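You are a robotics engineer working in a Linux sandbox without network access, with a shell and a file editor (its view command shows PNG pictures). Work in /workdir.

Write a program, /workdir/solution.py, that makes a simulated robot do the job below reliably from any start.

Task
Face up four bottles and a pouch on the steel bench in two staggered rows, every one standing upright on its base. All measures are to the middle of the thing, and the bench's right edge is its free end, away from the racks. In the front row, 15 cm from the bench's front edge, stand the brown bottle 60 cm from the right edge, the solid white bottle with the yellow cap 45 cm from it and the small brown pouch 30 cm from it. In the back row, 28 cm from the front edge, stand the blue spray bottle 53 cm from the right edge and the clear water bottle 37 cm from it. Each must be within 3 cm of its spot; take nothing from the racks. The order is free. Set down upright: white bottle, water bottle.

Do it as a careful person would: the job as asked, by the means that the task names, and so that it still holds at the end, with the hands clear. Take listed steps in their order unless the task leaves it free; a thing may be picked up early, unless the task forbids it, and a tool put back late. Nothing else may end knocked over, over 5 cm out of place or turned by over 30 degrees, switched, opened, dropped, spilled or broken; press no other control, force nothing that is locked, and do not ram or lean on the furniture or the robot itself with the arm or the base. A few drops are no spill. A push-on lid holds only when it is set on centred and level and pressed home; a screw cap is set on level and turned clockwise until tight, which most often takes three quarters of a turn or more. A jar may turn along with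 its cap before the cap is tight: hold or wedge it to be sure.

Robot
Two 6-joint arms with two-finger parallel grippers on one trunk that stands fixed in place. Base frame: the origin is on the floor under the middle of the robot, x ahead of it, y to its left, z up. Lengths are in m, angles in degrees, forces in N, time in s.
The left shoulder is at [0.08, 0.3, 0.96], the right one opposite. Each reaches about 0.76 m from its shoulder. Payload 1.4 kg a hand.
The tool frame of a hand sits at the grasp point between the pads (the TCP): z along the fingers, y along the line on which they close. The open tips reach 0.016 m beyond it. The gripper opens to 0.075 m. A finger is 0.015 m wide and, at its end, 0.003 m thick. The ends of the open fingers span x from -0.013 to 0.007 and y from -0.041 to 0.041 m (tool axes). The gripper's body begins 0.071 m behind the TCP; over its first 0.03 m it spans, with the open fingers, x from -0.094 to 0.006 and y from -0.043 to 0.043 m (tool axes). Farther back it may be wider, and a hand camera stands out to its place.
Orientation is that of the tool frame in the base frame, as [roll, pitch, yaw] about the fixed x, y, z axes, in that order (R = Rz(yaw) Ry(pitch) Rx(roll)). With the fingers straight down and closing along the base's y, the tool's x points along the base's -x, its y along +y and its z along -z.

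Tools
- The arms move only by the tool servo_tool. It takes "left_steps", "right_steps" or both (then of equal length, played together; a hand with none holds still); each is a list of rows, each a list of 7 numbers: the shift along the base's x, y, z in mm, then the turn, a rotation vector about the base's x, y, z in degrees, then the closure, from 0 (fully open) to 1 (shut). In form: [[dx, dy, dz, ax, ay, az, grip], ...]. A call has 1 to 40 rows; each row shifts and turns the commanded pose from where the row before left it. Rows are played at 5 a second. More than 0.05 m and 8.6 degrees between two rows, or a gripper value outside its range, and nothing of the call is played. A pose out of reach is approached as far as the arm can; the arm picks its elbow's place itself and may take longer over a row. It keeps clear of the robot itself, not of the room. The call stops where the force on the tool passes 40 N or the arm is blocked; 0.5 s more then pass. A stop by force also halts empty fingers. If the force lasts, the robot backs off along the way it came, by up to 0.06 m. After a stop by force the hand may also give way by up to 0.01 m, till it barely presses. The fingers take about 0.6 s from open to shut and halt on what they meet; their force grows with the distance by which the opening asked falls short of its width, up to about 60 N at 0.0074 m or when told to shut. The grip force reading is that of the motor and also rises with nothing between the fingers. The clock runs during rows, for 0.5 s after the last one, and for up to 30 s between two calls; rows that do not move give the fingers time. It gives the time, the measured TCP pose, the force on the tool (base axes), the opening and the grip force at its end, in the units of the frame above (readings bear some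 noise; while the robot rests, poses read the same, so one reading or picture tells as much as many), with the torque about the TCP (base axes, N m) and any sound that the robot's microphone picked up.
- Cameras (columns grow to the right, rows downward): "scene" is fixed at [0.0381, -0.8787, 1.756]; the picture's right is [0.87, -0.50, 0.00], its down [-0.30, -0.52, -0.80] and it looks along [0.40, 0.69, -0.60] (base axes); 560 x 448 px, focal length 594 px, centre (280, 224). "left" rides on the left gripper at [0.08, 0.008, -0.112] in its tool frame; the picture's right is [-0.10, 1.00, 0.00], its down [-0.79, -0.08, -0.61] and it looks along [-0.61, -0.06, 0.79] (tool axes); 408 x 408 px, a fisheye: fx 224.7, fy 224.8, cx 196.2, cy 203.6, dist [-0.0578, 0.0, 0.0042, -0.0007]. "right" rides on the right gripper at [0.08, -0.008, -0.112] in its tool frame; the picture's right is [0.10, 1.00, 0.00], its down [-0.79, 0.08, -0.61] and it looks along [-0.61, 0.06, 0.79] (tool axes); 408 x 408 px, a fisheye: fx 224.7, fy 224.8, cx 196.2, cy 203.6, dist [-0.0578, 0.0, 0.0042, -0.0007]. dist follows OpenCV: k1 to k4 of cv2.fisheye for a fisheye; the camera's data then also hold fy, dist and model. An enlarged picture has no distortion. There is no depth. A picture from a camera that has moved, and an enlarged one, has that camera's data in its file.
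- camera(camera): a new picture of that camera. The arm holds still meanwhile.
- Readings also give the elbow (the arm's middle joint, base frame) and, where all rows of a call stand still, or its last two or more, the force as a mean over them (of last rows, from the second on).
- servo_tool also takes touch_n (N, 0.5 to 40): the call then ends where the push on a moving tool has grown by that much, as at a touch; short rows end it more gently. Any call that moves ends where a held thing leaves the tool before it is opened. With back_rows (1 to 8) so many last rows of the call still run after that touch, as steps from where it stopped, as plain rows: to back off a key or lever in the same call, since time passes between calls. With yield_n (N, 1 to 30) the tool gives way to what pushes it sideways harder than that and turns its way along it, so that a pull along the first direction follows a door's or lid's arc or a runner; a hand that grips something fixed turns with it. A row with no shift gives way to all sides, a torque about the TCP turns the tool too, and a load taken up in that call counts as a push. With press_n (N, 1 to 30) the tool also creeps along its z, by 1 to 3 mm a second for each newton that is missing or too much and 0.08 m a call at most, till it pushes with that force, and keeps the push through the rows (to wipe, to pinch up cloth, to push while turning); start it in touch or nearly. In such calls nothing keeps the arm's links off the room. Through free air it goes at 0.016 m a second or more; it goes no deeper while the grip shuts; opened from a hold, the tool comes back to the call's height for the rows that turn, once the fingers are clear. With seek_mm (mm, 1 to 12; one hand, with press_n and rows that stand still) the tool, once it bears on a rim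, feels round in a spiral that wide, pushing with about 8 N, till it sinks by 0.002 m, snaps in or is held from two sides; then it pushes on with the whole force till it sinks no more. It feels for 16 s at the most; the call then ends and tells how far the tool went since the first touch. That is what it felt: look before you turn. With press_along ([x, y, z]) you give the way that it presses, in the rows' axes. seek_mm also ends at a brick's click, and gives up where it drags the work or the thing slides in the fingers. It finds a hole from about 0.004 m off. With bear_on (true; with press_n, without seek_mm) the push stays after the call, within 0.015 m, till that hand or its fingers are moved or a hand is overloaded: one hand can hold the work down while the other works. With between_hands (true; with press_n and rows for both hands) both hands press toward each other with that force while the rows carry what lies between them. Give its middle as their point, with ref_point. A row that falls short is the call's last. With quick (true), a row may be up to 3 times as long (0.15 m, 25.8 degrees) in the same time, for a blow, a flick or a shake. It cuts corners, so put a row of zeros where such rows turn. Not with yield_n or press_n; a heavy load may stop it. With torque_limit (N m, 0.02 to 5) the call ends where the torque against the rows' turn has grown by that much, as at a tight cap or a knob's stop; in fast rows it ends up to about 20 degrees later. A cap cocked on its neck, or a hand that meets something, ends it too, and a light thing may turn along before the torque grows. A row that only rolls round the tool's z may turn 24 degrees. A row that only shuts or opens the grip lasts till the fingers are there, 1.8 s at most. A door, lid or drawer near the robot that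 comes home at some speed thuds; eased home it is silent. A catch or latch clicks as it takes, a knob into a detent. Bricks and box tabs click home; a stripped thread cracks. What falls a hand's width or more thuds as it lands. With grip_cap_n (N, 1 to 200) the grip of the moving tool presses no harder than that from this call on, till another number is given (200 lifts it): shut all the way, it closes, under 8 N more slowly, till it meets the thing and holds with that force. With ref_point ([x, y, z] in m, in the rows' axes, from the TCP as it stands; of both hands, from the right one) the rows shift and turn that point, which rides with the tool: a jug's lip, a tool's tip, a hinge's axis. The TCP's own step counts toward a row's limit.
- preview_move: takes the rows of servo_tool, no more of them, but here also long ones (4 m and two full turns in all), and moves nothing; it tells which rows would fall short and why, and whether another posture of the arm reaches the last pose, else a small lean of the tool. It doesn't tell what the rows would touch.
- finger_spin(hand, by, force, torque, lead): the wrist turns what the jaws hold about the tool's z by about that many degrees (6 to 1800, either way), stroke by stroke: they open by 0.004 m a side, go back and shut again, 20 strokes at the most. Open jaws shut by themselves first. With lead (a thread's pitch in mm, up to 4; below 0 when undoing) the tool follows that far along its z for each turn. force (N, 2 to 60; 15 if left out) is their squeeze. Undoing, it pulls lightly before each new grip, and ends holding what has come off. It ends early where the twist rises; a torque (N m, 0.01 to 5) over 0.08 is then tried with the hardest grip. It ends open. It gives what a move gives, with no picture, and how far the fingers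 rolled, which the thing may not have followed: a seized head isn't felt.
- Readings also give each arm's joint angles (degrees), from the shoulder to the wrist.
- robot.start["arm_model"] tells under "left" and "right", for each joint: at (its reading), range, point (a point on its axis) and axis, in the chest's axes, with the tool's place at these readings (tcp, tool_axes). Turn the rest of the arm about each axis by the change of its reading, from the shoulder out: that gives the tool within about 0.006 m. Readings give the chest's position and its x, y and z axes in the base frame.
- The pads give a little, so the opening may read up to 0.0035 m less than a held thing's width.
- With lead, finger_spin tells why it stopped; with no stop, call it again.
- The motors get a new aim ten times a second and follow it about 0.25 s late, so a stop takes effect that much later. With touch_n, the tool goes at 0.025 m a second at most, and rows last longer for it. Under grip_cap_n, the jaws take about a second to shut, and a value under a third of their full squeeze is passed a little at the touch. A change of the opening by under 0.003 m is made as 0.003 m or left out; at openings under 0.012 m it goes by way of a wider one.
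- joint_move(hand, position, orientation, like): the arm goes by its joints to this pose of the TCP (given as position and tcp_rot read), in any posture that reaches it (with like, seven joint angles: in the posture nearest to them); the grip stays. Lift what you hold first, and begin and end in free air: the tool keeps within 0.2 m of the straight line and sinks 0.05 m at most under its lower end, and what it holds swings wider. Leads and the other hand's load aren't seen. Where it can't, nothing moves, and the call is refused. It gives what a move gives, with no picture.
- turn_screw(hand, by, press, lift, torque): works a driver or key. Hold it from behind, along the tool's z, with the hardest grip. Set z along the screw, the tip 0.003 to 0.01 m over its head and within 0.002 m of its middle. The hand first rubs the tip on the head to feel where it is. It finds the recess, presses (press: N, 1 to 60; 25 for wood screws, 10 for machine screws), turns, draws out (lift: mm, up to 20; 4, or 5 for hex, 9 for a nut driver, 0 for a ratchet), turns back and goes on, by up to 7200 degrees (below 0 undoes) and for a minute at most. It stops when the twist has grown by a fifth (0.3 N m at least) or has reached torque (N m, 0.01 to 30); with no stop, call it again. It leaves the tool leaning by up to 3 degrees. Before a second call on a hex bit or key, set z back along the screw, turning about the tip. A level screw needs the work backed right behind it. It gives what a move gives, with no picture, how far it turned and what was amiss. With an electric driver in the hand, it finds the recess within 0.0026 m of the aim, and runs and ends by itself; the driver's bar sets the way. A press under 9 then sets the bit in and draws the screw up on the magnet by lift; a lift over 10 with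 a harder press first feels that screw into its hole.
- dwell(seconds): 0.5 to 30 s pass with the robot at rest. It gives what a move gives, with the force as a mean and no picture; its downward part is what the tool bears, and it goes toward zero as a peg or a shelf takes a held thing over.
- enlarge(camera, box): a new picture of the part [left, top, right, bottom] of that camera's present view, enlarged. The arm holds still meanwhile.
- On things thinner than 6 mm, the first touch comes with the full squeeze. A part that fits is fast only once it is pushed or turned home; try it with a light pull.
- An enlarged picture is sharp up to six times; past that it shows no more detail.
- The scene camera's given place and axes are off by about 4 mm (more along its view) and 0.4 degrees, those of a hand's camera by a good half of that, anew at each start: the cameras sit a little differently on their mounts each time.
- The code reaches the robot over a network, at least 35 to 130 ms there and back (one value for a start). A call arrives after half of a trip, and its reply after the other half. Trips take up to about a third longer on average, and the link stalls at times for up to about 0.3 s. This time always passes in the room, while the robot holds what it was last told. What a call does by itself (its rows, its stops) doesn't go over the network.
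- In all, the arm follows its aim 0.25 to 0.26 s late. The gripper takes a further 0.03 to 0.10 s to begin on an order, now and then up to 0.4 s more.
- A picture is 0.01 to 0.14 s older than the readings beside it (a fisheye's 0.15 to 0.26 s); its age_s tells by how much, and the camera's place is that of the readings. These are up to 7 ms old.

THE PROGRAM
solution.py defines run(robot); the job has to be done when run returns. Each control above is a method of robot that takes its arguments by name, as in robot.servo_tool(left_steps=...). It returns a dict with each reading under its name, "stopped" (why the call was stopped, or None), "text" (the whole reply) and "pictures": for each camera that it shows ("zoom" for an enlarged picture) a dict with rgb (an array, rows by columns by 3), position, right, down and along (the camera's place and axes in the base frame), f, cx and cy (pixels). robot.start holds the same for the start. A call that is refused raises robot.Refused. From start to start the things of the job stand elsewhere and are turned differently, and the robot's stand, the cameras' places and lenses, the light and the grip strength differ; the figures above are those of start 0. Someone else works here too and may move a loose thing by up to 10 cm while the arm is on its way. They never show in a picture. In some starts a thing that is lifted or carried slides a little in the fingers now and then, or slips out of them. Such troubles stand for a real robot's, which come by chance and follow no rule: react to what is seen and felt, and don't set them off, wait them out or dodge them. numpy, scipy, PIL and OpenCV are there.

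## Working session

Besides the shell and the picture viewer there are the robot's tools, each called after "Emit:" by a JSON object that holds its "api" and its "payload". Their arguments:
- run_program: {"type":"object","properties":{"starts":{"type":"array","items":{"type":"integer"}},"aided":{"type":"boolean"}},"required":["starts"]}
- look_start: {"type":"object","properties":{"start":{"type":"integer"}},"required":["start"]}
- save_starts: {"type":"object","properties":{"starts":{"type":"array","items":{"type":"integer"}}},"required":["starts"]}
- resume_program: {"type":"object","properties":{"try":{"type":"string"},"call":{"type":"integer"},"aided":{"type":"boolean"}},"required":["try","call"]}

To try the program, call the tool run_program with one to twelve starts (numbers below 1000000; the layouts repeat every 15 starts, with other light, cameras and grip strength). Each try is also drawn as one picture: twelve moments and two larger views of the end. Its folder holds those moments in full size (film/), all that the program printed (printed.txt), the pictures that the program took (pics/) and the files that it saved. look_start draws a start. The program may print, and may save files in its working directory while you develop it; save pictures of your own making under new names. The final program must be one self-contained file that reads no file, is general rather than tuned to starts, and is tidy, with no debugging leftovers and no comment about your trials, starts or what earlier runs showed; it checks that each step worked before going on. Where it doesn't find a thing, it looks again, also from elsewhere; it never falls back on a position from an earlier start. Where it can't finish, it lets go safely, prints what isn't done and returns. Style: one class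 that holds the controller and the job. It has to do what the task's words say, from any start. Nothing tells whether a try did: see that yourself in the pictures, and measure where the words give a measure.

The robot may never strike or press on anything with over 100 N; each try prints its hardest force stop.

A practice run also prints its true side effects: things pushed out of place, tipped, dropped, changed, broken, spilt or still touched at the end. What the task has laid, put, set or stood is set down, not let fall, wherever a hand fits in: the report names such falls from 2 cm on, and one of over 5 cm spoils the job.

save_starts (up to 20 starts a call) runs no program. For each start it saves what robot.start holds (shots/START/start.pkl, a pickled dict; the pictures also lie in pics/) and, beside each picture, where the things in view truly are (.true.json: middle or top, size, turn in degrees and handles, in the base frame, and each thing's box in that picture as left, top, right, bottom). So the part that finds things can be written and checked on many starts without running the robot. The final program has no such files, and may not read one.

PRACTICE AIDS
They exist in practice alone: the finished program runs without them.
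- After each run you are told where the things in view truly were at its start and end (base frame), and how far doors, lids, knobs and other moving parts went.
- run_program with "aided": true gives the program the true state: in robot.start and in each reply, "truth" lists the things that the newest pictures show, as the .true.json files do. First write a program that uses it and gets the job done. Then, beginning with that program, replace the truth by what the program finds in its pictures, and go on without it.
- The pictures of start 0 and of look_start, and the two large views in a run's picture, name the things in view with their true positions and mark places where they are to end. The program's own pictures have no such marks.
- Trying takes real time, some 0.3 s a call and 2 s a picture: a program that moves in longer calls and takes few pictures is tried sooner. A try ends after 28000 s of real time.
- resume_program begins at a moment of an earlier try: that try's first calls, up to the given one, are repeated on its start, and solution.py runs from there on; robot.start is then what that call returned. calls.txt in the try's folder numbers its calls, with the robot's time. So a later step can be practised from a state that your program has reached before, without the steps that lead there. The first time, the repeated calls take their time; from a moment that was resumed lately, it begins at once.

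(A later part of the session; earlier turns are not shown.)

View /workdir/runs/024_start2009/film.png

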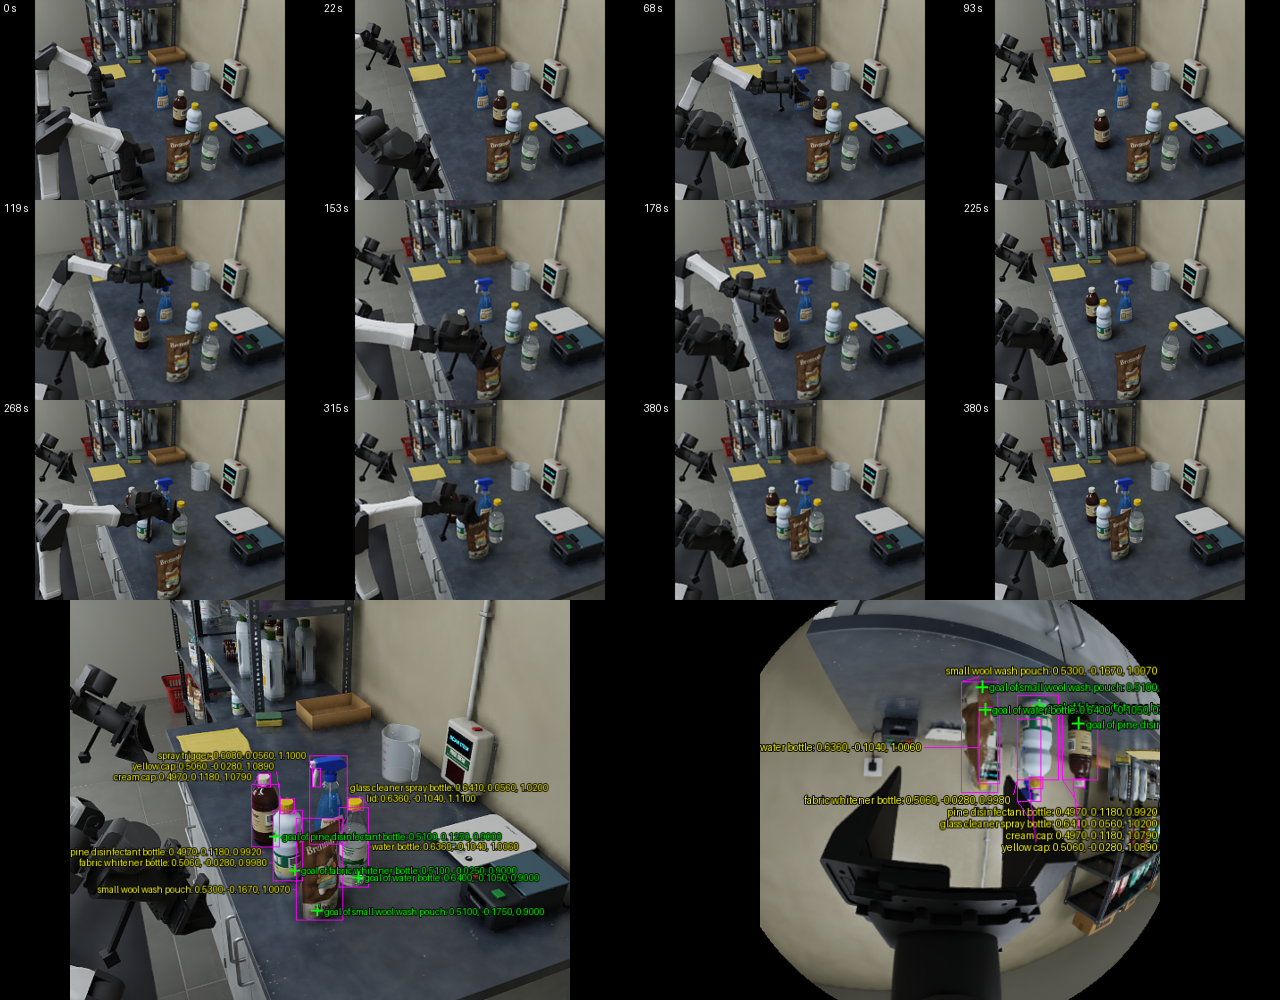

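```bash
cd /workdir && md5sum solution.py bak/solution_024.py && wc -l solution.py && python3 -m py_compile solution.py && echo compiled && grep -nE "open\(|pickle|truth|np\.load|imread|imwrite|\.save\(" solution.py; ls runs | tail -3; for d in runs/024/*/; do echo "== $d"; cat "$d/printed.txt" 2>/dev/null | tail -4; done
```

```text
058ce460df4e5076707e876be60bf78b  solution.py
058ce460df4e5076707e876be60bf78b  bak/solution_024.py
960 solution.py
compiled
024_start2011
024_start2012
024_start2013
== runs/024/*/
```

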